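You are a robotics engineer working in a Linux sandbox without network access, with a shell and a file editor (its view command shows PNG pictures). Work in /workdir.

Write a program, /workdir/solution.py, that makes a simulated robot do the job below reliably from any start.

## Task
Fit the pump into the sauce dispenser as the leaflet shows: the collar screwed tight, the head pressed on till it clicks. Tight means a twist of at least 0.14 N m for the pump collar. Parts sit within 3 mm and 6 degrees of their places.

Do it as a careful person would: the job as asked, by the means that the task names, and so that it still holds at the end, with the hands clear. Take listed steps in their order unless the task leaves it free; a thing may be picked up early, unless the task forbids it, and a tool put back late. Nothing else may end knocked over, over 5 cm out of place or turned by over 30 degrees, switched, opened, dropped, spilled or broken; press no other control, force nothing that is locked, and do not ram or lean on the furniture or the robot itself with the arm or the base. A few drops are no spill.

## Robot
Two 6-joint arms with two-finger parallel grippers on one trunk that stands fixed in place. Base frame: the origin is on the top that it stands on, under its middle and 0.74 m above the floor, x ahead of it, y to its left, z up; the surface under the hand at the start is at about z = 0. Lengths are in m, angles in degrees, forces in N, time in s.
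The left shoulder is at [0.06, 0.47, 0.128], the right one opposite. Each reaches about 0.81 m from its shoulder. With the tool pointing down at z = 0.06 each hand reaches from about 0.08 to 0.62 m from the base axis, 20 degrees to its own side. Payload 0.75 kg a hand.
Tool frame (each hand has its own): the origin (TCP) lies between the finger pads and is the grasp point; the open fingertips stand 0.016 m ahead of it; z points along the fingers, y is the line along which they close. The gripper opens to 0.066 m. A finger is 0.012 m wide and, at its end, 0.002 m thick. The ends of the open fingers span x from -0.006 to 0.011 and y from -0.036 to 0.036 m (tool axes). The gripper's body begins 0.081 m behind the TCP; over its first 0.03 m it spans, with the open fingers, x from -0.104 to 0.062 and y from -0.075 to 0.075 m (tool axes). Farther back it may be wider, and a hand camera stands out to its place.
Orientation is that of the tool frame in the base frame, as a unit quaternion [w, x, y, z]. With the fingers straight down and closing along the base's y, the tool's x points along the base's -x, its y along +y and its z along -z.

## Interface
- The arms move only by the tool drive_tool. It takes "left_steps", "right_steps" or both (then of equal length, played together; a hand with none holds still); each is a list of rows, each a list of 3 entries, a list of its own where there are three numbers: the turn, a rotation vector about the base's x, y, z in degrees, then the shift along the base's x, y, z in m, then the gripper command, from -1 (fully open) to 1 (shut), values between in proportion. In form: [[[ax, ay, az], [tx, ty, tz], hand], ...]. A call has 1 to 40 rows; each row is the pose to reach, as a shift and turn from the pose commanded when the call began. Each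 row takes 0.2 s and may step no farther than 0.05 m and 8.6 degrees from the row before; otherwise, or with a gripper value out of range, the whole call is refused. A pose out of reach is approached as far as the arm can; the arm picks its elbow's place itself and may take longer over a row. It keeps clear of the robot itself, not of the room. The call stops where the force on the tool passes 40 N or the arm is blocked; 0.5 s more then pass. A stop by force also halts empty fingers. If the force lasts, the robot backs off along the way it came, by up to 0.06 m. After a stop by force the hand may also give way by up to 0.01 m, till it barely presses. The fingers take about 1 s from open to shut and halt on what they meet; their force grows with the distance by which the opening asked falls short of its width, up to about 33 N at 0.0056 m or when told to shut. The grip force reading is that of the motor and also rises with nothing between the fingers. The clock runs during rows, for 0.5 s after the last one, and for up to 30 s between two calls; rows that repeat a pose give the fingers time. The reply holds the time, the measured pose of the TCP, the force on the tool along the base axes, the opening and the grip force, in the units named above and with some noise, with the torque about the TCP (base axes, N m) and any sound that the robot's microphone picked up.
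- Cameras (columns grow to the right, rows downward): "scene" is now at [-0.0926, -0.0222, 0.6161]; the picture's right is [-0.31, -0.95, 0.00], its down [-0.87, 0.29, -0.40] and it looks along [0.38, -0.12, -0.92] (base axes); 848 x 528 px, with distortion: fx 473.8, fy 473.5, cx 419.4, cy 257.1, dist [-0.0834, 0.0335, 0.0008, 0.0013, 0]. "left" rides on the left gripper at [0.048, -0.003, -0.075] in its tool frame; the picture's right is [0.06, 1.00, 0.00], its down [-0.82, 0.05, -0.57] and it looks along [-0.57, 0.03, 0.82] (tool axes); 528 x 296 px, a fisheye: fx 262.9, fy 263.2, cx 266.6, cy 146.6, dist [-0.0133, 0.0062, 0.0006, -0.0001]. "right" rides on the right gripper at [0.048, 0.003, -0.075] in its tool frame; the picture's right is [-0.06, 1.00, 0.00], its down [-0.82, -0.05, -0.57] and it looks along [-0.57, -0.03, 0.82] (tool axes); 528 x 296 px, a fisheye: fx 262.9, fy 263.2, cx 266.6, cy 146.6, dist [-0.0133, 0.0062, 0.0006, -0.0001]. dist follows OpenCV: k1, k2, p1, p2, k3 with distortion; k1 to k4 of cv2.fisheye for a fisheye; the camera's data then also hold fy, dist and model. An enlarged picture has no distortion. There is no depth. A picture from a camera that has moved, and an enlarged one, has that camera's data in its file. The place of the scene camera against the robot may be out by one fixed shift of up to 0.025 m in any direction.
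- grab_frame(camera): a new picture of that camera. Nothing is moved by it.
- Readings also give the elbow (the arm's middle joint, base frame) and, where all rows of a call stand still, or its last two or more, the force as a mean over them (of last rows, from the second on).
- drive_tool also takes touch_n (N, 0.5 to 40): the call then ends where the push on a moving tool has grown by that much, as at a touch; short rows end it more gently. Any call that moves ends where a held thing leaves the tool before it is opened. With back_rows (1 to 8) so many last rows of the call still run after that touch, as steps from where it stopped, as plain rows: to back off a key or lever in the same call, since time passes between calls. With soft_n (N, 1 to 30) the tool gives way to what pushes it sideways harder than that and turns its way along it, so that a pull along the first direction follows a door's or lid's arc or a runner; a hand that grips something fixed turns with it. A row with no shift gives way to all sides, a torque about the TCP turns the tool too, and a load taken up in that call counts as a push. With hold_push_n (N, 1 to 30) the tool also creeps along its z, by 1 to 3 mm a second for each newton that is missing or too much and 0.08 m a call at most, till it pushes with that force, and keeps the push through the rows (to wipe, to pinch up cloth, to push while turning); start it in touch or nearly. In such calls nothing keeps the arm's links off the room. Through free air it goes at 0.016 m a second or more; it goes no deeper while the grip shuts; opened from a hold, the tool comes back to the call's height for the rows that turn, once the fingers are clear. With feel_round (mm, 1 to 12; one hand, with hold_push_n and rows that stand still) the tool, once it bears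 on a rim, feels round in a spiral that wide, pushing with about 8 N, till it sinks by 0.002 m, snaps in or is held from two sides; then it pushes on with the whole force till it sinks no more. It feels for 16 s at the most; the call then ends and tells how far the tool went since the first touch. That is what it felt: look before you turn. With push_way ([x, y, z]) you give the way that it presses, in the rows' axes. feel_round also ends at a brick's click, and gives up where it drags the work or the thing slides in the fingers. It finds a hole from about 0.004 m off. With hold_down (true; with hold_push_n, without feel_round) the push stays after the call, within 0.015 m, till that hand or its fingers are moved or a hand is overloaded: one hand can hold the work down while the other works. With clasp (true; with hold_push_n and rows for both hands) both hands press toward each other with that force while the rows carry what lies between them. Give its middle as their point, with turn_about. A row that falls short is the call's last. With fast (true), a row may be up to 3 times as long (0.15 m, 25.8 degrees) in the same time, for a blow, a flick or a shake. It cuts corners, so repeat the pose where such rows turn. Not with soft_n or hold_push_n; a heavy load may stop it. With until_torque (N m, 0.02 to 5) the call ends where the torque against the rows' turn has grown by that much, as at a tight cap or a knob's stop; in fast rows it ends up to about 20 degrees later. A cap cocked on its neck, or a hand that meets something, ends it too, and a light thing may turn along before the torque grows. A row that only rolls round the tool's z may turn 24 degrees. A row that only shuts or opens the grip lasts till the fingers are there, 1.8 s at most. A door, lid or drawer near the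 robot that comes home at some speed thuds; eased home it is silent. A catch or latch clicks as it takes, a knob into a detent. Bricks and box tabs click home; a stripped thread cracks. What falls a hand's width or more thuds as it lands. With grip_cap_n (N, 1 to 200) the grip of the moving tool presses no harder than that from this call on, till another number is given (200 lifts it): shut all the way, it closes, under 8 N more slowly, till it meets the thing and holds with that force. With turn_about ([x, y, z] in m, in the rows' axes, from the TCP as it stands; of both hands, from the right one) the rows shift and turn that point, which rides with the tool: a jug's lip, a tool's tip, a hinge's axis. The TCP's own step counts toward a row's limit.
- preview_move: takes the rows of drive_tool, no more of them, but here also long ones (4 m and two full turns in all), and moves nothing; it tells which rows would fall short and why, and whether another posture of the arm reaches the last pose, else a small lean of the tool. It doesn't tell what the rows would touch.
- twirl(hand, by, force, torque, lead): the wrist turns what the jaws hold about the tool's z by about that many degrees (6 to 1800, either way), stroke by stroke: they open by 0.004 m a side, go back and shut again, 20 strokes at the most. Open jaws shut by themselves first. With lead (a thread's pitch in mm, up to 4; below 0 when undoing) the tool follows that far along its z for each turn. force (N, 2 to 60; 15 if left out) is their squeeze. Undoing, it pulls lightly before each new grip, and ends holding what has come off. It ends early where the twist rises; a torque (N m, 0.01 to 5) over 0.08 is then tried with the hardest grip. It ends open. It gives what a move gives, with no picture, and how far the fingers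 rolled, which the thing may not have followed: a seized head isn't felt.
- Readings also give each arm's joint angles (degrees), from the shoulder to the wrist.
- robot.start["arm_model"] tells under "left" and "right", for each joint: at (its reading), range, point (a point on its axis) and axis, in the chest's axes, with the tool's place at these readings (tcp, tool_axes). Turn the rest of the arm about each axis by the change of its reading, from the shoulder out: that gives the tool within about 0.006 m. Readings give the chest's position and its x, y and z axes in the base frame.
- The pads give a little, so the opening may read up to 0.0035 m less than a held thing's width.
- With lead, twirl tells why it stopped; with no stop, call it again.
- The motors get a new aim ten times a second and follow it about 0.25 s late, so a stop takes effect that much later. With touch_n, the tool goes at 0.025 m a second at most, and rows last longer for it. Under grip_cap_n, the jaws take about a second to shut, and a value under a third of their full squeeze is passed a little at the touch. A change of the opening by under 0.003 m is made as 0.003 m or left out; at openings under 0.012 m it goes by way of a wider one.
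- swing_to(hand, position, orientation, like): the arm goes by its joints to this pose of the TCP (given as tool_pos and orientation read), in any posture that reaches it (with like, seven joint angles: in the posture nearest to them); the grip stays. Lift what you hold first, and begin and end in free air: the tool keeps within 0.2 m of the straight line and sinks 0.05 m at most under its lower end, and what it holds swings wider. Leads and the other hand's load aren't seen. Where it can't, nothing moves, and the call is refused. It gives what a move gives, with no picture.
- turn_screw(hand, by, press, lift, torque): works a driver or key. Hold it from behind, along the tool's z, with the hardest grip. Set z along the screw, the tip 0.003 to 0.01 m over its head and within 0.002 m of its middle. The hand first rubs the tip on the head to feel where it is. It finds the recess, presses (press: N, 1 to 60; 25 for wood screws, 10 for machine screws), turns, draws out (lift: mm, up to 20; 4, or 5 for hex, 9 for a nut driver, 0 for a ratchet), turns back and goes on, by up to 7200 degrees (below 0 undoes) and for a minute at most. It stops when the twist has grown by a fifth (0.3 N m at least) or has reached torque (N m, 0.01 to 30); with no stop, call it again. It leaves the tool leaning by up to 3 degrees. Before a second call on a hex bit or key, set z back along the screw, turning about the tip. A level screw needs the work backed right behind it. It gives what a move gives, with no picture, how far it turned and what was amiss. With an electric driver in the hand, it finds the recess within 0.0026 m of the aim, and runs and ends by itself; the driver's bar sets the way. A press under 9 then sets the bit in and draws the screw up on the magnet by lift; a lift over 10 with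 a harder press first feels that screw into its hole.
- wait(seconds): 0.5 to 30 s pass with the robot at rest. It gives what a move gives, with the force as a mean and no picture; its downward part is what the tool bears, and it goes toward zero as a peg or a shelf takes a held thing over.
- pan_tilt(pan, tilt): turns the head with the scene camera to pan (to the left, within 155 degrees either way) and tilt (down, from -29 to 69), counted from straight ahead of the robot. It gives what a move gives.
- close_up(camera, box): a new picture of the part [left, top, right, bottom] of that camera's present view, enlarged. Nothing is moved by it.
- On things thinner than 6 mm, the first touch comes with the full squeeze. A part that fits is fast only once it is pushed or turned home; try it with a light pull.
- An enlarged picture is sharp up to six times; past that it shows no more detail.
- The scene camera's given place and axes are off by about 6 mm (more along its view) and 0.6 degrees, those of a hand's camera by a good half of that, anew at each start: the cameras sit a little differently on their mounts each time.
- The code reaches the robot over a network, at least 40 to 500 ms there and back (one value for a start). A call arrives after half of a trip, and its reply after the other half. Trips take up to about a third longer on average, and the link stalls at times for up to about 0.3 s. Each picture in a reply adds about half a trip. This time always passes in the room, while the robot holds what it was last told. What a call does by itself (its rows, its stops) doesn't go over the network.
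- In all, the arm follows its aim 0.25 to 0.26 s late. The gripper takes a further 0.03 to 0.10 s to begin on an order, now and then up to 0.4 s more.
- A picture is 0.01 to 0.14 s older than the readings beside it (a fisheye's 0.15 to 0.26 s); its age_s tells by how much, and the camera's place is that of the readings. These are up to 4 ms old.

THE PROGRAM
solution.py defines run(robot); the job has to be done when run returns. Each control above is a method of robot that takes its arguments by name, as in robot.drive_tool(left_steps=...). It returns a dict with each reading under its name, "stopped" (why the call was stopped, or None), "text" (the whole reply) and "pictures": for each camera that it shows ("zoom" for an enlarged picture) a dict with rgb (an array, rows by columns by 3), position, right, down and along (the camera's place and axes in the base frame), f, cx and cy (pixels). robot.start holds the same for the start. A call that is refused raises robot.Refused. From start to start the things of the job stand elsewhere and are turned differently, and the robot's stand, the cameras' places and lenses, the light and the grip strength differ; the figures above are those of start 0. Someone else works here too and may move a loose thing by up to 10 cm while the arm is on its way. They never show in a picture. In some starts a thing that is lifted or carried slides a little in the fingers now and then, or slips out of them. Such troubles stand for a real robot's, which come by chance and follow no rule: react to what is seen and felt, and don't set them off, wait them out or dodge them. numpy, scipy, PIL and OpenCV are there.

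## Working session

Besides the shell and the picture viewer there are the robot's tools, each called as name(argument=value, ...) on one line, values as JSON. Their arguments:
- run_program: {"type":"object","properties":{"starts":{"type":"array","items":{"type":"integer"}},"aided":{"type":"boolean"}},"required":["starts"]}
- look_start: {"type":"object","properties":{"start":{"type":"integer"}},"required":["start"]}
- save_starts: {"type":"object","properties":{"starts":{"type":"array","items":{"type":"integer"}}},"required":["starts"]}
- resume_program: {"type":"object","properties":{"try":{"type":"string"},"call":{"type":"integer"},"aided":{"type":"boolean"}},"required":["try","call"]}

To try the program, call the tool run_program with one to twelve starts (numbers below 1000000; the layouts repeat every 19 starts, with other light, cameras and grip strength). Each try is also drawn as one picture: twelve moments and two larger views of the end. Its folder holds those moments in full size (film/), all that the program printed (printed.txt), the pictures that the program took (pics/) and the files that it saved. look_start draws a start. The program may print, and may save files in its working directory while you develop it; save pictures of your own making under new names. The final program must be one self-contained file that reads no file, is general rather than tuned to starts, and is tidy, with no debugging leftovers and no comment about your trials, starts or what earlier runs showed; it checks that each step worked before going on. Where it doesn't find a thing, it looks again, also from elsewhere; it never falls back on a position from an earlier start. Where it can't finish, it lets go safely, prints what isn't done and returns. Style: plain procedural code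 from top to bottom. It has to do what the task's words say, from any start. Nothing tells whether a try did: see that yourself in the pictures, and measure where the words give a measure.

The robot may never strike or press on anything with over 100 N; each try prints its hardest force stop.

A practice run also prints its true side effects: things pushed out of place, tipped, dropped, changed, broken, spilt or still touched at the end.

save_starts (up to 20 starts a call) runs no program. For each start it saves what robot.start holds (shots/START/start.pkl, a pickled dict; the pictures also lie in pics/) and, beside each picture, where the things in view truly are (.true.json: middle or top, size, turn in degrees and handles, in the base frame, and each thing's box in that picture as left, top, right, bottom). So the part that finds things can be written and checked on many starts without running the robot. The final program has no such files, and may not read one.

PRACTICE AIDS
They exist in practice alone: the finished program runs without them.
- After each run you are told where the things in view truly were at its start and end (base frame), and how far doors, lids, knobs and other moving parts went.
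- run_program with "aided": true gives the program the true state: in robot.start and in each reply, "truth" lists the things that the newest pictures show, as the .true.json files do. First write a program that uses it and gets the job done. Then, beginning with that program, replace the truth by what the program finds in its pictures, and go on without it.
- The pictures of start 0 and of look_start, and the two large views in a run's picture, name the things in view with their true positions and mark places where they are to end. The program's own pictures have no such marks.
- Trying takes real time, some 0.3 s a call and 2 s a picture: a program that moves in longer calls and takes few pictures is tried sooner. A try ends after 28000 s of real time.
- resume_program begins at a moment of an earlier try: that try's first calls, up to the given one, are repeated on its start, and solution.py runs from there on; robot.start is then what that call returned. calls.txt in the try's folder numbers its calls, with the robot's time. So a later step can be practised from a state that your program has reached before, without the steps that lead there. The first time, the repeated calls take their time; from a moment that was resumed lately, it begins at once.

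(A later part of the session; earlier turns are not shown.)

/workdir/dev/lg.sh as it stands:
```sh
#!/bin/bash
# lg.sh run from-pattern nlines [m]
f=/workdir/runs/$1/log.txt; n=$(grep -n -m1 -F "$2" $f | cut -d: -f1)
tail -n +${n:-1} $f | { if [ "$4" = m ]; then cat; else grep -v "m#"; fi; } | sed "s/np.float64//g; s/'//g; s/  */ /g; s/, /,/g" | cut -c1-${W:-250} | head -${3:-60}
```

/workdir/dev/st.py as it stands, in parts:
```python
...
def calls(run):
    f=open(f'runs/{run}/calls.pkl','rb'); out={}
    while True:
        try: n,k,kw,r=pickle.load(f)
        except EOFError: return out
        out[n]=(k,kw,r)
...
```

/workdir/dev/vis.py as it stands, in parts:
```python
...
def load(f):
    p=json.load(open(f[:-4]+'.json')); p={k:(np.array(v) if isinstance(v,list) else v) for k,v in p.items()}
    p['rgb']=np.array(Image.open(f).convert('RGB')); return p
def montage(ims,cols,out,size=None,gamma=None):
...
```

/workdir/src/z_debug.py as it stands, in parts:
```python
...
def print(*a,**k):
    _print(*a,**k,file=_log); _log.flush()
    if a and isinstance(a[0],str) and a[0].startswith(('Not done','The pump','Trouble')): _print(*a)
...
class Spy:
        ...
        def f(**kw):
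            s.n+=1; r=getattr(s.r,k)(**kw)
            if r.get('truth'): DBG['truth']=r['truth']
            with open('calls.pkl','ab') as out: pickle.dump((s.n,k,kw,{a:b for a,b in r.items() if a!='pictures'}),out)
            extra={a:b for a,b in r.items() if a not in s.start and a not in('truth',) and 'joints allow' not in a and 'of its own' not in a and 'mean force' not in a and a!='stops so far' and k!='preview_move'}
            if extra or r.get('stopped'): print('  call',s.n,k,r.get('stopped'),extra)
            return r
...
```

```bash
cd /workdir && W=215 dev/lg.sh 032_start63 "m#121" 62 m; python3 -m dev.ov 3 520 032_start63 97 99 101 103 105 109
```

```text
 m#121 right disp+barr+plun q 0.57 d [0.5,-0.1,-0.2] rot [-0.0,-0.1,0.1] t=425 (0.6s)
 < see_dispenser [right,0.005] rel [0.0,-0.1,183.0] tilt [0. 0.3] yaw -15.1 skew [-3.5,9.3,-4.4] [-1.3 -4. 2.4] p [145.9,-79.2,211.0] F [0.4,0.7,-5.9] tw 0.054 w 51.9/33 q6 -26
 m#122 right coll q 0.57 d [-0.1,0.5,-0.1] rot [0.1,0.1,-0.0] t=429 (0.3s)
 m#123 right disp+barr+plun q 0.57 d [-1.2,1.2,0.6] rot [0.4,0.1,0.1] t=429 (0.5s)
 < see_dispenser [right,0.005] rel [0.9,0.1,145.5] tilt [0. 0.3] yaw -15.3 skew [-3.7,8.3,-3.9] [-1. -3.7 2.5] p [146.8,-79.6,173.7] F [0.3,0.6,4.4] tw 0.052 w 51.9/33 q6 -29
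 m#124 right coll q 0.59 d [0.0,0.1,-0.0] rot [0.0,0.0,0.0] t=431 (0.4s)
 m#125 right disp+barr+plun q 0.57 d [0.1,-0.1,-0.2] rot [-0.1,-0.1,-0.2] t=431 (0.6s)
 < see_dispenser [right,0.005] rel [-0.0,0.1,147.4] tilt [-0.1 -0.2] yaw -14.9 skew [-3.7,8.2,-4.2] [-1.2 -3.7 2.4] p [145.8,-79.7,175.5] F [2.3,8.5,-2.4] tw 0.022 w 51.9/33 q6 -30
 m#126 right coll q 0.57 d [0.1,-0.2,0.0] rot [-0.1,-0.0,-0.0] t=436 (0.3s)
 m#127 right disp+barr+plun q 0.52 d [-0.7,0.3,0.3] rot [-0.1,0.0,0.2] t=436 (0.5s)
 < see_dispenser [right,0.005] rel [1.1,-0.8,134.0] tilt [-0.1 -0. ] yaw -15.3 skew [-3.3,7.4,-4.3] [-1.1 -3.9 2.6] p [146.6,-80.7,162.1] F [2.1,1.8,-5.3] tw -0.077 w 51.9/33 q6 -30
 m#128 right coll q 0.58 d [-0.0,-0.1,0.0] rot [-0.0,-0.0,0.0] t=439 (0.3s)
 m#129 right disp+barr+plun q 0.53 d [0.5,-0.2,0.2] rot [-0.1,-0.1,-0.0] t=439 (0.5s)
 < see_dispenser [right,0.005] rel [-0.3,-0.6,132.6] tilt [0. 0.2] yaw -15.0 skew [-3.0,7.5,-4.2] [-1.2 -4. 2.6] p [145.4,-79.9,160.7] F [-1.7,-7.0,-2.7] tw -0.009 w 51.9/33 q6 -31
> sink [118,345] call 308 t=439 real=1034
 < bear_down [right,0.005] p [144.7,-80.0,154.2] F [0.3,0.6,4.4] tw 0.046 w 51.9/33 q6 -32 lean [ 0.9 35.2]
 < bear_down [right,0.005] p [145.3,-80.8,147.7] F [0.5,0.7,4.1] tw 0.061 w 51.9/33 q6 -32 lean [ 1.1 35.1]
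 < bear_down [right,(0.0016142206274269433)] p [145.1,-80.8,143.1] F [0.6,2.4,4.7] tw 0.003 w 51.9/32 q6 -33 lean [ 1.2 35.2]
 < lower [right] err [-0.7,-1.3,-3.0] p [145.1,-80.8,143.1] F [0.6,2.4,4.7] tw 0.003 w 51.9/32 q6 -33
 m#130 right coll q 0.55 d [0.1,0.0,-0.1] rot [0.4,-0.0,-0.0] t=445 (0.3s)
 m#131 right disp+barr+plun q 0.50 d [1.3,4.6,0.3] rot [0.1,-0.5,-0.0] t=445 (0.5s)
 < see_dispenser [right,0.005] rel [0.7,-5.7,114.7] tilt [0.6 0. ] yaw -15.1 skew [0.2,5.6,-6.3] [-1.5 -3.7 2.9] p [145.1,-85.0,142.9] F [0.6,2.4,4.7] tw 0.003 w 51.9/32 q6 -33
 m#132 right coll q 0.54 d [-0.1,-0.1,0.1] rot [0.6,0.3,-0.0] t=454 (0.3s)
 m#133 right disp+barr+plun q 0.11 d [-3.6,3.1,-7.4] rot [-0.3,0.6,0.1] t=454 (0.5s)
Trouble: the dispenser is not where it was.
> back_off [] call 319 t=454 real=1080
 call 320 drive_tool stopped in row 7 (right hand): the force on the tool passed its limit at 40 N (the readings are from after the stop); the commanded pose is now the measured one {stopped in row 7 (right hand): t
> fit_part [collar] call 320 t=457 real=1089
 call 321 drive_tool stopped in row 6 (right hand): the force on the tool passed its limit at 40 N (the readings are from after the stop); the commanded pose is now the measured one {stopped in row 6 (right hand): t
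 call 322 drive_tool stopped in row 5 (right hand): the force on the tool passed its limit at 40 N (the readings are from after the stop); the commanded pose is now the measured one {stopped in row 5 (right hand): t
 travel FAILED right [300.1,-470.1,350.0] p [316.3,-241.1,191.1] F [-2.5,2.6,-18.1] tw 0.068 w 51.5/33 q6 -13
 m#134 scene leaf q 0.70 d [5.0,2.3,-6.8] rot [0.6,0.9,-0.0] t=461 (0.3s)
 m#135 scene disp+barr+plun q 0.02 d [5.9,23.4,-0.5] rot [-0.1,0.4,-2.4] t=461 (0.9s)
 m#136 scene disp+barr+plun q 0.40 d [-16.4,17.9,22.8] rot [4.4,1.6,1.0] t=461 (0.8s)
 m#137 scene disp+barr+plun q 0.41 d [-16.6,17.4,22.6] rot [4.4,1.7,1.3] t=461 (0.7s)
 m#138 scene bloc q 0.98 d [0.6,0.7,-2.7] rot [-0.0,0.6,0.0] t=461 (0.5s)
 m#139 scene head q 0.87 d [-0.2,0.1,0.5] rot [-0.5,0.6,-0.0] t=461 (0.3s)
 call 330 drive_tool stopped in row 5 (right hand): the force on the tool passed its limit at 40 N (the readings are from after the stop); the commanded pose is now the measured one {stopped in row 5 (right hand): t
Trouble: the dispenser is not to be found.
> back_off [] call 347 t=509 real=1239
> fit_part [collar] call 347 t=509 real=1239
 travel FAILED left [300.1,469.9,350.0] p [-183.0,-94.0,151.6] F [9.4,14.7,-1.7] tw 0.016 w 65.9/0 q6 68
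 m#140 scene leaf q 0.70 d [5.2,2.4,-6.9] rot [0.6,0.9,0.0] t=509 (0.3s)
 m#141 scene disp+barr+plun q 0.71 d [-0.3,-1.8,-2.2] rot [-0.1,0.9,-0.3] t=509 (0.9s)
 m#142 scene bloc q 0.98 d [0.7,0.7,-2.7] rot [-0.0,0.6,0.0] t=509 (0.7s)
 m#143 scene head q 0.86 d [0.0,0.3,0.3] rot [-0.5,0.6,0.0] t=509 (0.4s)
 < survey [] {leaflet: [381.6,203.2,0.0,-89],block: [73.5,163.7,0.0,89],head: [47.4,-268.5,0.0,-138],dispenser: [323.8,-301.7,0.0,-74]}
> set_in [collar] call 352 t=509 real=1260
 m#144 right coll q 0.10 d [0.3,-0.4,-1.5] rot [-0.3,1.1,0.1] t=520 (0.3s)
 m#145 right coll q 0.15 d [-0.1,0.6,2.4] rot [-4.7,10.7,0.2] t=520 (0.6s)
Trouble: the collar does not show clearly in the fingers.
> back_off [] call 354 t=520 real=1268
> fit_part [collar] call 355 t=522 real=1273
 travel FAILED left [300.1,469.9,350.0] p [-183.2,-95.3,151.7] F [4.5,7.3,0.0] tw -0.000 w 65.9/0 q6 68
 m#146 scene leaf q 0.70 d [5.1,2.3,-6.9] rot [0.6,0.9,-0.0] t=525 (0.3s)
 m#147 scene disp+barr+plun q 0.70 d [1.4,-1.1,-2.2] rot [-0.1,0.9,-0.0] t=525 (0.7s)
 m#148 scene bloc q 0.98 d [0.6,0.7,-2.7] rot [-0.0,0.6,-0.0] t=525 (0.6s)
 m#149 scene head q 0.87 d [-0.1,0.1,0.5] rot [-0.5,0.6,-0.0] t=525 (0.3s)
 < survey [] {leaflet: [381.6,203.2,0.0,-89],block: [73.5,163.7,0.0,89],head: [47.4,-268.5,0.0,-138],dispenser: [323.8,-301.8,0.0,-74]}
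> set_in [collar] call 361 t=525 real=1293
 m#150 right coll q 0.14 d [4.6,4.4,0.8] rot [-0.7,0.8,0.1] t=533 (0.3s)
 m#151 right coll q 0.14 d [0.8,-0.3,2.3] rot [-8.2,8.3,0.2] t=533 (0.5s)
```

View /workdir/pics/m.png

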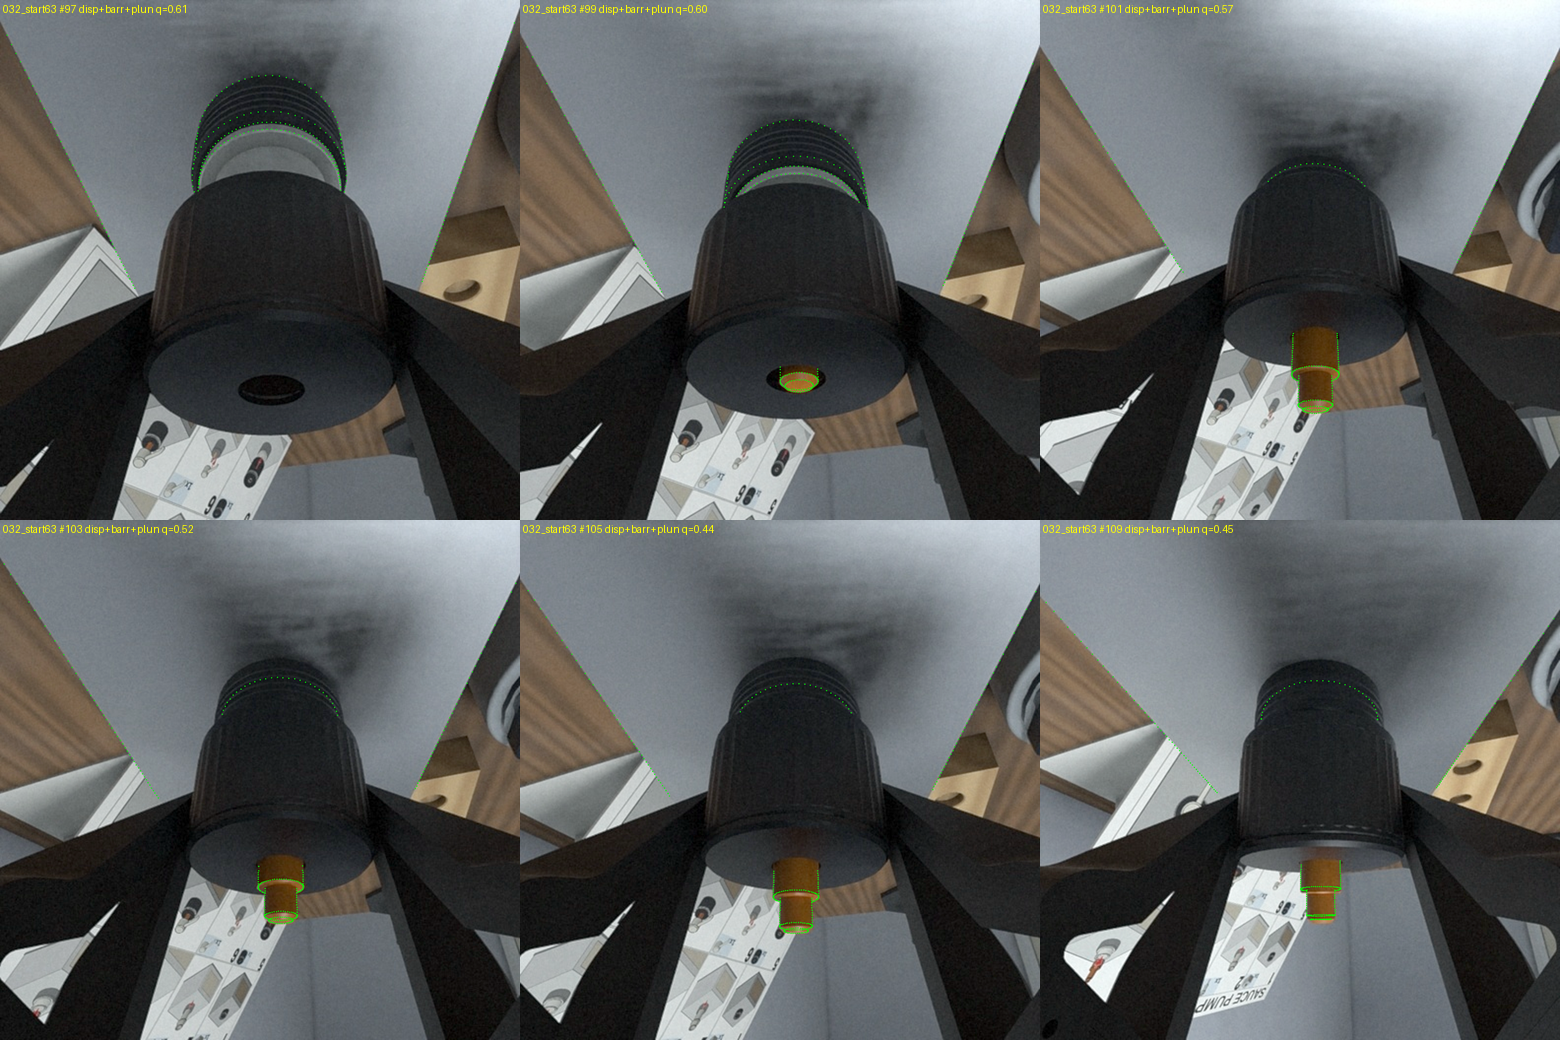

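```bash
cd /workdir && ls runs/032_start61/pics | wc -l; ls runs/032_start61/pics | sed -n '1,6p'; grep -n "close_up" runs/032_start61/calls.txt | sed -n '95,112p' | cut -c1-150; cat dev/off.py | head -60; ls dev
```

```text
236
000_left.json
000_left.png
000_right.json
000_right.png
000_scene.json
000_scene.png
270:270 410.0 s close_up
271:271 411.0 s close_up
283:283 434.7 s close_up
284:284 435.8 s close_up
286:286 440.2 s close_up
287:287 440.5 s close_up
288:288 441.1 s close_up
289:289 442.5 s close_up
290:290 443.4 s close_up
291:291 444.1 s close_up
295:295 449.0 s close_up
298:298 452.4 s close_up
302:302 456.8 s close_up
305:305 461.3 s close_up
307:307 464.8 s close_up
315:315 474.3 s close_up
320:320 480.1 s close_up
327:327 488.1 s close_up
import pickle,json,sys,time
import numpy as np
def load_core(extra=''):
    import glob
    ns={}; exec(compile(''.join(open(f).read() for f in sorted(glob.glob('src/[a-y]_*.py')))+extra,'core','exec'),ns); return ns
class Fake:
    def __init__(s,start): s.start=start
def truths(s):
    T={}
    for c in ['scene','left','right']:
        for t in json.load(open(f'shots/{s}/pics/000_{c}.true.json'))['things']: T[t['name'].split()[-1]]=t
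    return T
def setup(ns,s,fill=True):
    d=pickle.load(open(f'shots/{s}/start.pkl','rb')); now=ns['now']; now.clear(); ns['things'].clear(); ns['fitted'].clear()
    now.update(robot=Fake(d),reply=d,grip={'left':-1,'right':-1},read={},skew={'left':np.eye(3),'right':np.eye(3)}); ns['take_readings'](d)
    out={}
    for n,t in truths(s).items():
        T=ns['frame']([*t['centre'][:2],t['foot_top_z'][0]],ns['rz'](t['yaw']))
        out[n]=T@ns['frame']([0,0.0275,0]) if n=='head' else T
    if 'block' not in out: out['block']=ns['rise'](-0.026)@out['spring']
    if fill: ns['things'].update(out)
    return out
bundle.py
c1.py
c2.py
c3.py
c4.py
data.py
e1.py
e10.py
e11.py
e2.py
e3.py
e4.py
e5.py
e6.py
e7.py
e8.py
e9.py
ed.py
explib.py
f1.py
faces.pkl
fit0.py
h1.py
i1.py
i2.py
i3.py
i4.py
i5.py
i6.py
i7.py
i8.py
l1.py
l2.py
lg.sh
m1.py
m2.py
m3.py
m4.py
m5.py
mont.py
none.py
off.py
old_steps.py
ov.py
plot.py
q1.py
q2.py
q3.py
q4.py
q5.py
s1.py
s2.py
s3.py
s4.py
s5.py
s6.py
s7.py
s8.py
scene_err.pkl
selfc.pkl
sp1.py
sp2.py
sp3.py
st.py
t_plan.py
vis.py
```

```bash
cd /workdir && ls runs/032_start61/pics | grep -E "^29[0-2]"; ls runs/032_start58/pics | grep -E "^33[5-7]"; ls runs/032_start58 | grep state;  ls runs/032_start61 | grep state; cat runs/032_start61/pics/291_zoom.json | head -c 600; cat dev/l2.py
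```

```text
state_128.pkl
state_175.pkl
state_257.pkl
state_329.pkl
state_439.pkl
state_68.pkl
state_7.pkl
state_114.pkl
state_158.pkl
state_225.pkl
state_284.pkl
state_348.pkl
state_58.pkl
state_7.pkl
from dev.sp1 import *
for s,tag,f,c,p,U in pickle.load(open('dev/faces.pkl','rb')):
    pts=apply(U,np.array([[(x,-75,z) for x in range(-40,41,5) for z in zs] for zs in ((69,81),(45,61),(25,37))])*MM)
    v=np.log(cv2.remap(p['rgb'][...,2].astype(np.float32),project(p,pts).astype(np.float32),None,cv2.INTER_LINEAR)+8)
    m=np.median(v,1); print(s,tag[0],f,'%.2f'%c,'%.2f'%(min(m[0],m[2])-m[1]),end=' | ')cat: runs/032_start61/pics/291_zoom.json: No such file or directory
```

```bash
cd /workdir && ls runs/032_start61/pics | tail -40 | tr '\n' ' '; python3 -c "
import json;print(json.load(open('runs/032_start61/pics/'+sorted(__import__('os').listdir('runs/032_start61/pics'))[-2])))"; cat dev/sp1.py | head -30
```

```text
312_zoom.json 312_zoom.png 325_zoom.json 325_zoom.png 326_zoom.json 326_zoom.png 328_zoom.json 328_zoom.png 329_zoom.json 329_zoom.png 330_zoom.json 330_zoom.png 331_zoom.json 331_zoom.png 332_zoom.json 332_zoom.png 333_zoom.json 333_zoom.png 337_zoom.json 337_zoom.png 340_zoom.json 340_zoom.png 345_zoom.json 345_zoom.png 348_zoom.json 348_zoom.png 350_zoom.json 350_zoom.png 358_zoom.json 358_zoom.png 364_zoom.json 364_zoom.png 371_zoom.json 371_zoom.png 374_zoom.json 374_zoom.png 392_zoom.json 392_zoom.png 393_zoom.json 393_zoom.png {'position': [0.2767, -0.1759, 0.299], 'right': [-0.7396, 0.6729, -0.0112], 'down': [0.4754, 0.5342, 0.6991], 'along': [0.4765, 0.5116, -0.715], 'f': 758.6, 'cx': 279.5, 'cy': 434.8, 'age_s': 0.242}
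from dev.off import *
import cv2,glob
from PIL import Image
ns=load_core(); globals().update(ns); np.set_printoptions(precision=2,suppress=True,linewidth=200)
def rec(run,n):
    d=pickle.load(open(f'runs/{run}/ov_{n:03d}.pkl','rb'))
    if 'rgb' not in d:
        fs=glob.glob(f'runs/{run}/pics/*_zoom.json')
        f=min(fs,key=lambda f:(lambda j:abs(j['f']-d['cam']['f'])+1e3*norm(np.array(j['position'])-d['cam']['T'][:3,3]))(json.load(open(f))))
        d['rgb']=np.array(Image.open(f[:-4]+'png').convert('RGB'))
    return d,add_gradients(dict(d['cam'],rgb=d['rgb']))
def draw(p,model,T,blockers=(),k=2):
    im=cv2.resize((255*(p['rgb']/255.)**0.8).astype(np.uint8),None,fx=k,fy=k,interpolation=cv2.INTER_CUBIC)
    for u in outline(model,T,p,blockers)[1]: cv2.circle(im,tuple(((u+.5)*k-.5).round().astype(int).tolist()),1,(0,255,0),-1)
    return im
if __name__=='__main__':
    from dev.vis import montage
    ims=[]
    for run,n in (('010_start15',22),('010_start11',22)):
        d,p=rec(run,n); im=cv2.resize(p['rgb'],None,fx=2,fy=2,interpolation=cv2.INTER_CUBIC); ims.append(im[:,150:950])
        print(bearing(d['T'][:,0]),apply(inv(d['U']),p['T'][:3,3])*1e3,p['f'])
    montage(ims,2,'pics/m.png')
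```

```bash
cd /workdir && cat > dev/lab1.py <<'E'
from dev.st import *
import os,cv2
from PIL import Image
from dev.vis import montage
def zooms(run):
    """call number -> picture file"""
    C=calls(run); ns_=[n for n in C if C[n][0]=='close_up']
    fs=sorted(f for f in os.listdir(f'runs/{run}/pics') if f.endswith('zoom.png'))
    assert len(fs)==len(ns_),(len(fs),len(ns_))
    return {n:f'runs/{run}/pics/{f}' for n,f in zip(ns_,fs)}
if __name__=='__main__':
    ims=[]
    for run,n in (('032_start61',291),('032_start58',336),('032_start57',291),('032_start68',299),('032_start59',300),('032_start67',289)):
        ims.append(np.array(Image.open(zooms(run)[n]).convert('RGB')))
    montage(ims,3,'pics/m.png')
E
python3 -m dev.lab1
```

```text
(no output)
```

View /workdir/pics/m.png

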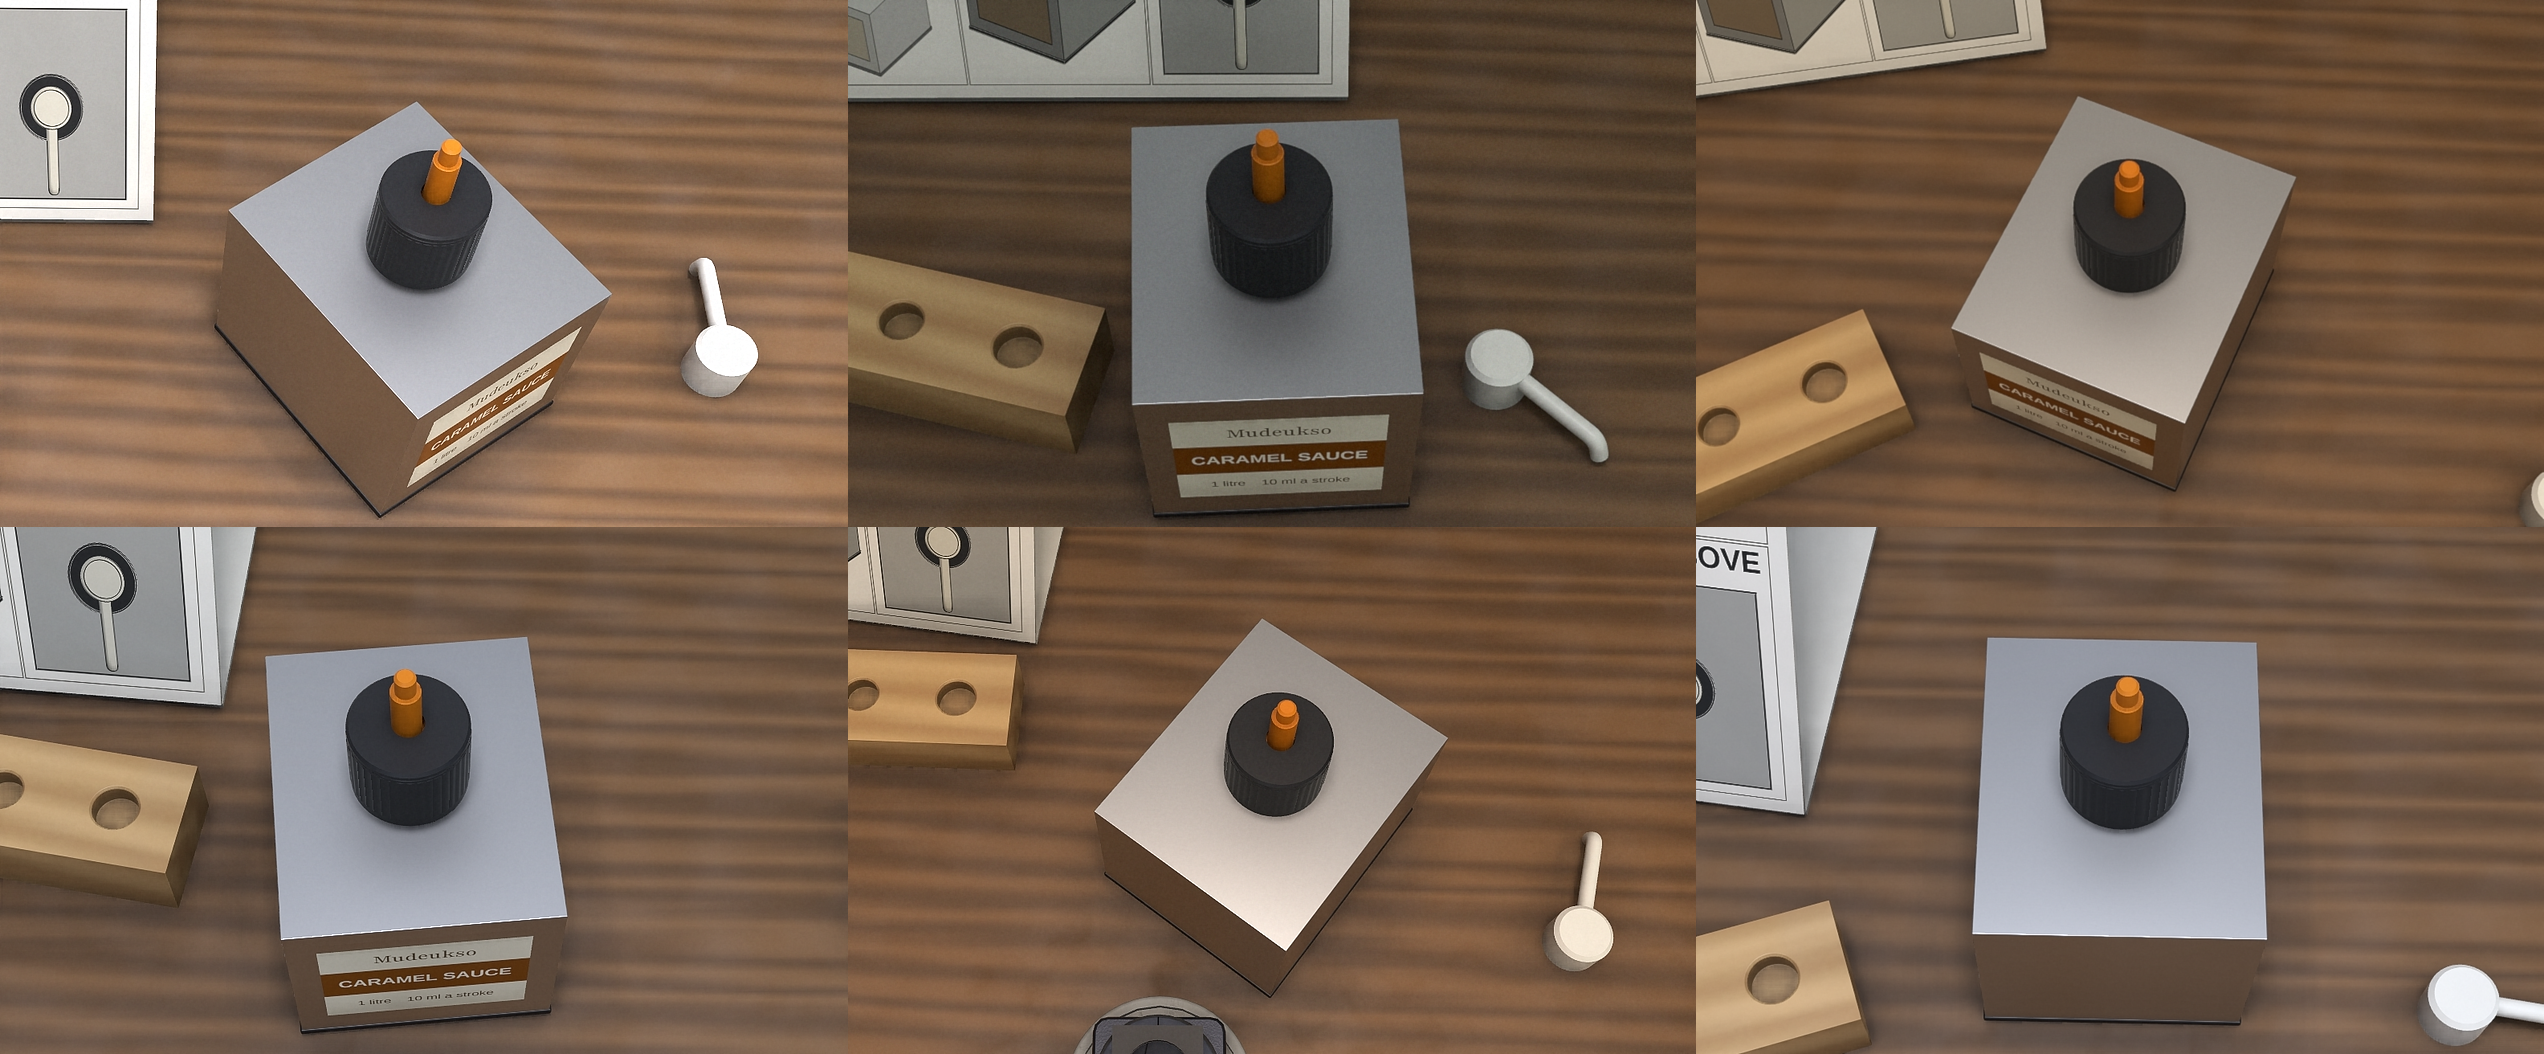

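```bash
cd /workdir && grep -h "< survey" runs/032_start64/log.txt | grep -o "'dispenser': [^]]*]" ; W=200 dev/lg.sh 032_start64 "> screw_collar" 90 | grep -v "see_part"
```

```text
'dispenser': [368.4, 34.4, 0.0, 173]
'dispenser': [368.4, 34.1, 0.0, 173]
'dispenser': [368.3, 34.1, 0.0, 173]
'dispenser': [367.9, 33.7, 0.0, 173]
'dispenser': [368.2, 34.1, 0.0, 173]
'dispenser': [351.6, 27.9, 0.0, 161]
> screw_collar [] call 243 t=285 real=669
 < survey [] {leaflet: [583.1,296.7,0.0,-83],dispenser: [368.2,34.1,0.0,173],block: [298.7,238.2,0.0,-93],head: [297.4,-149.3,0.0,-119]}
 < stroke_plans [] [(2.5689655172413794,left,0,np.int64(640),290)]
> check_hand [left] call 249 t=291 real=686
 < see_dispenser [left,0.028] skew [-4.3,3.0,2.3] [-3. 0.8 -0.6] p [367.0,31.5,189.7] F [-12.9,16.9,-7.6] tw -0.055 w 65.6/0 q6 150
 < see_dispenser [left,0.006] skew [-4.8,3.4,3.4] [-3. 0.9 -0.2] p [368.2,35.3,177.7] F [-9.6,12.4,-6.3] tw 0.018 w 65.6/0 q6 146
 < roll [left,3] p [367.7,35.0,142.7] F [6.7,-10.4,-1.6] tw -0.001 w 65.6/0 q6 144
 < see_dispenser [left,0.006] skew [-5.6,10.6,4.2] [-3.7 1. -3.7] p [373.9,40.0,145.5] F [-5.2,7.3,-3.2] tw -0.028 w 65.8/0 q6 146
 < roll [left,3] p [368.9,36.2,140.2] F [10.4,-14.8,3.0] tw 0.016 w 65.6/0 q6 141
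 < see_dispenser [left,0.006] skew [-5.8,14.9,4.4] [-3.6 0.3 -7.7] p [374.2,38.9,140.6] F [-0.7,0.2,-1.1] tw -0.069 w 65.8/1 q6 143
 < roll [left,3] p [366.5,33.8,138.2] F [7.3,-12.1,0.9] tw 0.027 w 65.6/0 q6 137
 < see_dispenser [left,0.006] skew [-6.6,15.2,4.4] [-3.6 0.8 -8.6] p [370.6,36.7,140.6] F [0.9,-1.1,-0.6] tw 0.002 w 65.6/0 q6 140
 < roll [left,3] p [368.8,34.8,135.8] F [-2.3,2.4,0.2] tw 0.031 w 65.6/0 q6 137
 < roll [left,1.5] p [365.4,30.3,135.4] F [1.7,-5.2,0.6] tw 0.047 w 51.7/10 q6 -152
 < roll [left,1.5] p [365.4,30.2,135.4] F [0.6,-4.0,0.3] tw 0.069 w 51.7/10 q6 -154
 < roll [left,1.5] p [365.3,30.2,135.5] F [0.6,-3.3,0.5] tw 0.098 w 51.7/10 q6 -155
 < roll [left,1.5] p [365.2,30.2,135.3] F [0.6,-4.5,0.3] tw 0.069 w 51.7/10 q6 -156
 < roll [left,1.5] p [365.2,30.2,135.3] F [0.5,-3.2,0.4] tw 0.070 w 51.5/10 q6 -158
 < roll [left,1.5] p [365.1,30.1,135.4] F [0.5,-3.9,-0.2] tw 0.057 w 51.5/10 q6 -160
 < roll [left,1.5] p [365.0,30.1,135.4] F [0.7,-3.5,-0.6] tw 0.067 w 51.3/16 q6 -161
 < roll [left,1.5] p [365.0,30.0,135.4] F [6.8,-13.0,0.9] tw 0.100 w 51.3/16 q6 -163
 < roll [left,1.5] p [364.9,29.9,135.4] F [9.0,-15.0,2.0] tw 0.101 w 51.3/16 q6 -164
 < roll [left,1.5] p [364.8,29.9,135.4] F [7.3,-14.1,1.6] tw 0.078 w 51.3/16 q6 -166
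 < roll [left,1.5] p [364.7,29.8,135.4] F [6.6,-13.7,1.7] tw 0.067 w 51.3/16 q6 -167
 < roll [left,1.5] p [364.8,29.7,135.3] F [13.7,-20.4,5.1] tw 0.076 w 51.3/15 q6 -169
 < roll [left,1.5] p [364.8,29.7,135.5] F [1.6,-5.2,-0.2] tw 0.058 w 51.3/20 q6 -170
 < roll [left,1.5] p [364.7,29.6,135.5] F [8.2,-13.3,0.7] tw 0.067 w 51.3/19 q6 -172
 < roll [left,1.5] p [364.6,29.7,135.5] F [-9.0,8.5,-6.1] tw 0.079 w 51.3/20 q6 -173
 < roll [left,1.5] p [364.6,29.5,135.5] F [7.6,-15.0,1.5] tw 0.054 w 51.3/20 q6 -174
 < roll [left,1.5] p [364.5,29.5,135.5] F [0.6,-2.4,0.0] tw 0.074 w 51.3/20 q6 -175
 call 324 drive_tool None {left hand out of reach,approached as far as the arm can: row 2 (row 2: joint 6 at its end (1 is at the shoulder); short by 0.003 m and 2.0 degrees)}
 < roll [left,1.5] p [364.4,29.6,135.5] F [-6.9,8.2,-5.1] tw 0.068 w 51.3/20 q6 -175
 < see_dispenser [left,0.006] skew [-7.6,20.9,3.7] [ -4. 0.6 -11.6] p [373.7,38.3,138.4] F [-5.1,7.2,-2.9] tw 0.039 w 66.0/0 q6 139
 < roll [left,3] p [367.9,34.5,136.0] F [-4.8,7.2,-1.2] tw 0.064 w 66.0/0 q6 134
 call 334 drive_tool stopped in row 6 (left hand): the torque grew by the amount asked; the commanded pose is now the measured one {stopped in row 6 (left hand): the torque grew by the amount asked; t
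 < roll [left,1.5] p [361.9,29.4,136.1] F [6.1,-10.0,7.2] tw 0.100 w 50.5/10 q6 95
 < roll [left,1.5] p [361.7,29.6,136.1] F [2.9,-5.8,4.3] tw 0.057 w 50.5/9 q6 94
 < roll [left,1.5] p [361.6,29.8,136.1] F [3.5,-4.8,4.3] tw 0.103 w 50.5/9 q6 92
 < roll [left,1.5] p [361.5,29.9,136.1] F [4.7,-8.2,5.4] tw 0.087 w 50.5/10 q6 91
 < roll [left,1.5] p [361.4,29.9,136.1] F [2.7,-5.9,3.8] tw 0.063 w 50.5/10 q6 89
 < roll [left,1.5] p [361.3,30.0,136.1] F [-7.0,8.8,-1.5] tw 0.096 w 50.5/9 q6 88
 < roll [left,1.5] p [361.2,30.2,136.1] F [-6.9,10.6,-4.8] tw 0.097 w 50.3/16 q6 86
 < roll [left,1.5] p [361.1,30.5,136.0] F [-7.1,10.4,-2.9] tw 0.124 w 50.3/16 q6 84
 < roll [left,1.5] p [360.9,30.5,135.9] F [-6.6,7.3,-2.4] tw 0.095 w 50.3/16 q6 83
 < roll [left,1.5] p [360.8,30.8,135.7] F [-11.9,16.2,-6.5] tw 0.067 w 50.3/16 q6 81
 < roll [left,1.5] p [360.7,30.9,135.7] F [-11.5,17.0,-6.6] tw 0.092 w 50.3/16 q6 80
 < roll [left,1.5] p [360.6,31.0,135.6] F [-5.0,8.2,0.5] tw 0.099 w 50.2/16 q6 79
 < roll [left,1.5] p [360.6,31.1,135.7] F [-6.1,7.8,0.4] tw 0.129 w 50.2/20 q6 77
 < roll [left,1.5] p [360.5,31.2,135.7] F [2.2,-4.5,8.0] tw 0.174 w 50.2/20 q6 76
 < roll [left,1.5] p [360.4,31.4,135.6] F [6.3,-7.9,9.3] tw 0.124 w 50.2/20 q6 74
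 < roll [left,1.5] p [360.4,31.6,135.7] F [5.9,-9.6,9.9] tw 0.167 w 50.2/20 q6 73
 < roll [left,1.5] p [360.3,32.2,135.8] F [-11.0,15.2,-3.1] tw 0.123 w 50.2/20 q6 71
 < roll [left,1.5] p [360.2,32.3,135.8] F [-3.3,5.9,2.0] tw 0.125 w 50.2/20 q6 70
 < see_dispenser [left,0.006] skew [-7.6,21.0,3.3] [ -3.6 0.9 -12.2] p [372.0,37.3,136.7] F [-6.5,11.2,-5.1] tw -0.040 w 66.0/0 q6 136
 < roll [left,3] p [367.9,34.7,137.5] F [-2.5,3.9,-6.2] tw 0.007 w 66.0/0 q6 133
 call 368 drive_tool stopped in row 10 (left hand): the torque grew by the amount asked; the commanded pose is now the measured one {stopped in row 10 (left hand): the torque grew by the amount asked;
 < roll [left,1.5] p [367.6,34.6,136.9] F [3.1,-2.9,1.7] tw -0.044 w 52.4/10 q6 72
 < roll [left,1.5] p [367.6,34.5,136.9] F [-2.4,2.6,-0.3] tw 0.156 w 52.4/10 q6 72
 < roll [left,1.5] p [367.6,34.5,136.8] F [6.5,-10.1,6.2] tw 0.255 w 52.4/10 q6 71
 < roll [left,1.5] p [367.7,34.6,136.9] F [5.1,-8.1,4.5] tw 0.250 w 52.4/10 q6 70
 < roll [left,1.5] p [367.7,34.6,136.8] F [5.2,-8.9,5.1] tw 0.290 w 52.4/10 q6 68
 < see_dispenser [left,0.006] skew [-9.2,20.1,2.2] [ -3.3 1.1 -12.3] p [368.2,32.3,187.5] F [-11.5,17.6,-7.2] tw -0.059 w 66.0/0 q6 68
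 < attempt [] (True,)
> fit_head [] call 378 t=520 real=1268
 < survey [] {leaflet: [583.1,296.7,0.0,-83],dispenser: [351.6,27.9,0.0,161],block: [298.7,238.2,0.0,-93],head: [297.4,-149.3,0.0,-119]}
> find_label [] call 384 t=526 real=1282
 < read_label [] (False,(160.70284866672444))
 < see_dispenser [right,0.03] skew [-2.1,8.3,-2.0] [-1.7 -3. 0.1] p [279.2,-124.0,223.7] F [0.7,1.0,4.4] tw 0.029 w 66.0/0 q6 -4
 < read_label [] (True,(-19.297151333275586))
> set_in [head] call 388 t=533 real=1292
> take [head] call 388 t=533 real=1292
 < within_reach [right] True
 < best_grip [head] (right,24,[65.0,19.0,111.0,-33.0,53.0,101.0])
> check_hand [right] call 389 t=533 real=1293
 < see_dispenser [right,0.03] skew [-2.3,6.5,-4.4] [-1.4 -3.1 0.3] p [311.9,-43.7,250.6] F [-6.4,-11.0,-4.2] tw 0.037 w 66.0/0 q6 -1
 < close_in [head,right] err [-1.3,1.0,-1.4] [0.3 0.1 0.7] p [298.2,-152.8,23.4] F [0.1,1.7,0.4] tw -0.039 w 32.5/32 q6 100
 < see_dispenser [right,0.025] rel [16.9,-38.3,194.9] tilt [ 1.4 -1.1] yaw -0.2 skew [-2.7,5.2,-4.3] [-1.3 -3.3 0.4] p [355.1,-16.1,215.1] F [-9.4,-10.7,-6.3] tw 0.051 w 32.5/33 q6 -37
 < see_dispenser [right,0.005] rel [-0.6,0.5,187.0] tilt [-0.1 -0.2] yaw 0.0 skew [-2.8,5.4,-4.0] [-1.5 -3.5 0.4] p [351.0,26.8,207.2] F [0.4,1.8,-7.0] tw 0.044 w 32.5/33 q6 -32
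 < see_dispenser [right,0.005] rel [0.2,2.2,179.1] tilt [ 0.1 -0.4] yaw -0.0 skew [-3.2,5.4,-4.0] [-1.5 -3.6 0.6] p [352.3,28.1,199.3] F [4.1,6.8,4.6] tw 0.020 w 32.5/33 q6 -33
 < see_dispenser [right,0.005] rel [0.7,1.4,179.3] tilt [-0.1 -0.7] yaw -0.3 skew [-3.1,5.4,-3.9] [-1.5 -3.6 0.5] p [352.4,27.2,199.4] F [8.7,11.2,4.4] tw -0.032 w 32.5/32 q6 -33
 < see_dispenser [right,0.005] rel [0.2,0.1,179.3] tilt [-0.1 -0.1] yaw -0.1 skew [-3.2,5.5,-3.7] [-1.6 -3.6 0.6] p [351.6,26.3,199.4] F [2.5,2.9,4.8] tw -0.014 w 32.5/33 q6 -33
> press [right,(0.017790830291629506)] call 429 t=584 real=1418
 < bear_down [right,0.004] p [351.2,27.1,196.8] F [11.0,16.2,4.6] tw 0.011 w 32.5/33 q6 -33 lean [ 1.1 23.3]
```

```bash
cd /workdir && python3 - <<'E'
from dev.st import *
C=calls('032_start64')
for n in range(262,306):
    k,kw,r=C[n]
    if k!='drive_tool': print(n,k); continue
    rows=kw['left_steps']; sh=np.array([x[1] for x in rows])*1e3
    print(n,len(rows),'last',sh[-1].round(1),'g',rows[-1][2],{a:b for a,b in kw.items() if a!='left_steps'},'| p',(np.array(r['left_tool_pos'])*1e3).round(1),'F',r['left_contact_force'],'w',r['left_gripper_width'],np.delete(r['left_joint angles'],2))
    if len(rows)>30 and n<270: print(sh[::4].round(1).tolist())
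E
```

```text
262 40 last [-2.7 -2.  -2.3] g 1.0 {'until_torque': 0.12} | p [356.5  32.7 146.6] F [-2.6, 1.1, -3.3] w 0.0517 [  54.2   36.7   50.9    4.3   92.  -136.7]
[[-1.1, -3.0, -7.7], [-0.0, -2.6, -7.9], [0.2, -2.6, -8.1], [-0.3, -3.3, -8.4], [-1.3, -4.7, -8.6], [-1.8, -4.8, -11.2], [-3.0, -3.5, -8.2], [-3.4, -3.2, -1.7], [-3.6, -3.1, -1.9], [-3.4, -2.7, -2.2]]
263 2 last [ 0.3  0.3 -0.1] g 1.0 {'until_torque': 0.12} | p [356.5  32.7 146.5] F [-9.7, 10.6, -8.2] w 0.0517 [  54.3   36.8   50.8    4.2   92.1 -143.5]
264 2 last [0. 0. 0.] g -1.0 {'grip_cap_n': 200} | p [359.4  35.1 146.5] F [2.0, -4.5, -1.9] w 0.0656 [  54.    36.8   50.7    4.    92.3 -143.8]
265 40 last [ 4.3  2.1 -1.7] g -1.0 {} | p [364.2  39.9 146.9] F [0.8, 0.1, -1.1] w 0.066 [ 53.9  34.7  54.2   2.2  89.  132.2]
[[2.7, 1.0, -1.7], [3.1, -1.4, -9.3], [3.0, -1.5, -9.3], [3.7, -1.2, -9.3], [5.1, -0.5, -9.3], [6.4, 0.4, -9.3], [5.5, 2.0, -7.8], [5.5, 2.2, -1.7], [5.5, 2.4, -1.7], [5.1, 2.4, -1.7]]
266 3 last [-0.7 -0.4 -0. ] g -1.0 {} | p [362.   38.5 149.9] F [-5.2, 7.3, -3.2] w 0.0658 [ 54.1  34.7  53.7   2.3  89.5 146.1]
267 close_up
268 close_up
269 2 last [-8.5 -7.2 -3.9] g -1.0 {} | p [355.2  31.9 149.9] F [-10.2, 15.1, -4.7] w 0.0656 [ 54.7  35.2  52.8   3.5  90.  143.7]
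270 2 last [ 1.9  1.7 -3.1] g -1.0 {} | p [355.5  32.5 147.5] F [-10.3, 13.5, -3.6] w 0.0656 [ 54.6  35.8  52.3   3.7  90.7 143.6]
271 2 last [-0.1  1.8  2.7] g -1.0 {} | p [357.1  32.1 145.9] F [7.4, -10.6, 3.9] w 0.0656 [ 54.4  35.8  52.5   3.7  90.2 143.5]
272 2 last [-0.6  1.6  4. ] g -1.0 {} | p [356.7  34.1 145.1] F [3.8, -5.2, -1.5] w 0.0656 [ 54.4  35.8  52.7   3.6  90.5 143.8]
273 3 last [0. 0. 0.] g -1.0 {} | p [357.2  34.8 144.9] F [10.4, -14.8, 3.0] w 0.0656 [ 54.3  35.8  52.7   3.6  90.5 140.9]
274 2 last [0. 0. 0.] g 1.0 {'grip_cap_n': 8} | p [356.6  34.5 144.3] F [-0.6, 0.2, -1.6] w 0.052 [ 54.3  35.7  53.    3.9  90.4 140.8]
275 40 last [-0.9 -2.5 -1.9] g 1.0 {'until_torque': 0.12} | p [352.2  31.1 143.2] F [-3.5, 2.8, -3.3] w 0.0517 [  54.6   36.2   52.4    4.6   90.8 -139.6]
276 2 last [ 0.3  0.3 -0.1] g 1.0 {'until_torque': 0.12} | p [352.2  31.1 143.2] F [-5.1, 5.8, -3.4] w 0.0517 [  54.6   36.2   52.3    4.6   90.9 -146.5]
277 2 last [0. 0. 0.] g -1.0 {'grip_cap_n': 200} | p [354.3  33.5 144.6] F [-5.2, 7.5, -4.4] w 0.0656 [  54.4   36.2   52.1    4.4   91.4 -146.7]
278 40 last [ 4.   0.9 -1. ] g -1.0 {} | p [360.4  35.6 141.8] F [-0.9, 0.8, -2.9] w 0.0656 [ 54.2  34.6  55.4   3.1  87.5 129.5]
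279 3 last [-0.7 -0.4 -0. ] g -1.0 {} | p [358.8  35.2 145.5] F [-0.7, 0.2, -1.1] w 0.0658 [ 54.4  34.6  54.8   3.   88.3 143.1]
280 close_up
281 close_up
282 2 last [-6.9 -4.8 -2.8] g -1.0 {} | p [353.8  31.2 148. ] F [-10.3, 14.3, -4.6] w 0.0656 [ 54.9  36.1  51.6   3.4  91.3 140.4]
283 2 last [-1.3  0.7 -6.2] g -1.0 {} | p [353.7  30.6 140.9] F [5.9, -7.5, 3.5] w 0.0656 [ 54.9  36.2  52.8   3.5  90.  140.2]
284 2 last [-0.7  0.3  2.8] g -1.0 {} | p [350.9  32.3 141.5] F [-8.0, 11.2, -4.2] w 0.0656 [ 55.1  36.1  52.8   3.5  90.9 140.1]
285 2 last [3.7 0.4 2.3] g -1.0 {} | p [352.7  30.5 146.8] F [-8.3, 9.7, -3.1] w 0.0656 [ 54.9  36.4  51.3   3.8  91.6 140.1]
286 2 last [-0.8  1.   8.6] g -1.0 {} | p [354.1  30.9 146. ] F [8.2, -12.2, 2.2] w 0.0656 [ 54.9  36.4  51.5   3.5  91.4 140.1]
287 2 last [-2.9 -1.2 -1.2] g -1.0 {} | p [352.4  30.5 143.8] F [12.3, -17.0, 2.4] w 0.0656 [ 55.1  36.4  51.9   3.5  91.2 140.2]
288 3 last [0. 0. 0.] g -1.0 {} | p [351.2  30.2 143.5] F [7.3, -12.1, 0.9] w 0.0656 [ 55.1  36.4  52.    3.8  91.1 137.3]
289 2 last [0. 0. 0.] g 1.0 {'grip_cap_n': 8} | p [352.5  30.5 144.1] F [0.2, -0.9, -0.5] w 0.0519 [ 55.   36.3  52.1   3.7  91.  137.3]
290 40 last [ 1.   0.8 -2.7] g 1.0 {'until_torque': 0.12} | p [352.1  30.8 142.7] F [-2.0, 1.9, -3.2] w 0.0517 [  54.7   37.    51.1    4.3   92.1 -143.1]
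291 2 last [ 0.3  0.2 -0.1] g 1.0 {'until_torque': 0.12} | p [352.1  30.7 142.7] F [0.7, -2.0, -2.1] w 0.0517 [  54.8   37.    51.1    4.1   92.1 -150. ]
292 2 last [0. 0. 0.] g -1.0 {'grip_cap_n': 200} | p [351.7  31.5 142.8] F [3.9, -5.3, -2.1] w 0.0656 [  54.8   37.    51.     4.1   92.4 -150.3]
293 40 last [ 3.3  0.9 -0.8] g -1.0 {} | p [356.9  34.5 142.9] F [-5.4, 7.6, -4.9] w 0.0656 [ 54.6  34.9  54.6   3.1  88.6 125.8]
294 3 last [-0.7 -0.4 -0. ] g -1.0 {} | p [354.5  33.6 145.5] F [0.9, -1.1, -0.6] w 0.0656 [ 54.9  34.9  54.2   2.9  89.2 140. ]
295 close_up
296 close_up
297 2 last [-3.4 -2.8 -3.4] g -1.0 {} | p [350.9  30.8 147.7] F [-9.2, 14.3, -4.3] w 0.0656 [ 55.3  34.9  53.7   3.2  89.6 139.1]
298 2 last [ 1.1  2.6 -8.5] g -1.0 {} | p [350.9  30.5 142.4] F [-1.5, 1.9, 2.6] w 0.0656 [ 55.2  35.3  54.    3.5  89.2 139.1]
299 2 last [ 2.  -0.7  2.9] g -1.0 {} | p [352.5  31.4 140.9] F [-5.9, 6.6, -0.6] w 0.0656 [ 54.9  35.6  53.9   3.6  89.4 139.1]
300 3 last [0. 0. 0.] g -1.0 {} | p [352.7  31.6 140.9] F [-2.3, 2.4, 0.2] w 0.0656 [ 54.9  35.6  53.8   3.5  89.4 136.7]
301 2 last [0. 0. 0.] g 1.0 {'grip_cap_n': 8} | p [351.9  30.9 142. ] F [-8.7, 12.6, 0.2] w 0.0525 [ 55.   35.7  53.6   3.7  89.7 136.2]
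302 40 last [-2.4  0.5  5.1] g 1.0 {'until_torque': 0.12} | p [349.7  27.7 140.9] F [12.5, -18.8, 5.3] w 0.0517 [  55.1   36.2   52.8    4.4   90.1 -143.6]
303 2 last [ 0.3  0.2 -0.1] g 1.0 {'until_torque': 0.12} | p [349.5  27.4 140.9] F [3.1, -6.9, -0.2] w 0.0517 [  55.2   36.2   52.8    4.3   90.  -150.6]
304 2 last [0. 0. 0.] g 1.0 {'grip_cap_n': 12} | p [349.5  27.3 140.9] F [9.4, -15.2, 3.6] w 0.0517 [  55.2   36.2   52.8    4.3   90.  -151. ]
305 3 last [0. 0. 0.] g 1.0 {} | p [349.4  27.3 140.8] F [1.7, -5.2, 0.6] w 0.0517 [  55.2   36.2   52.9    4.3   89.9 -152.1]
```

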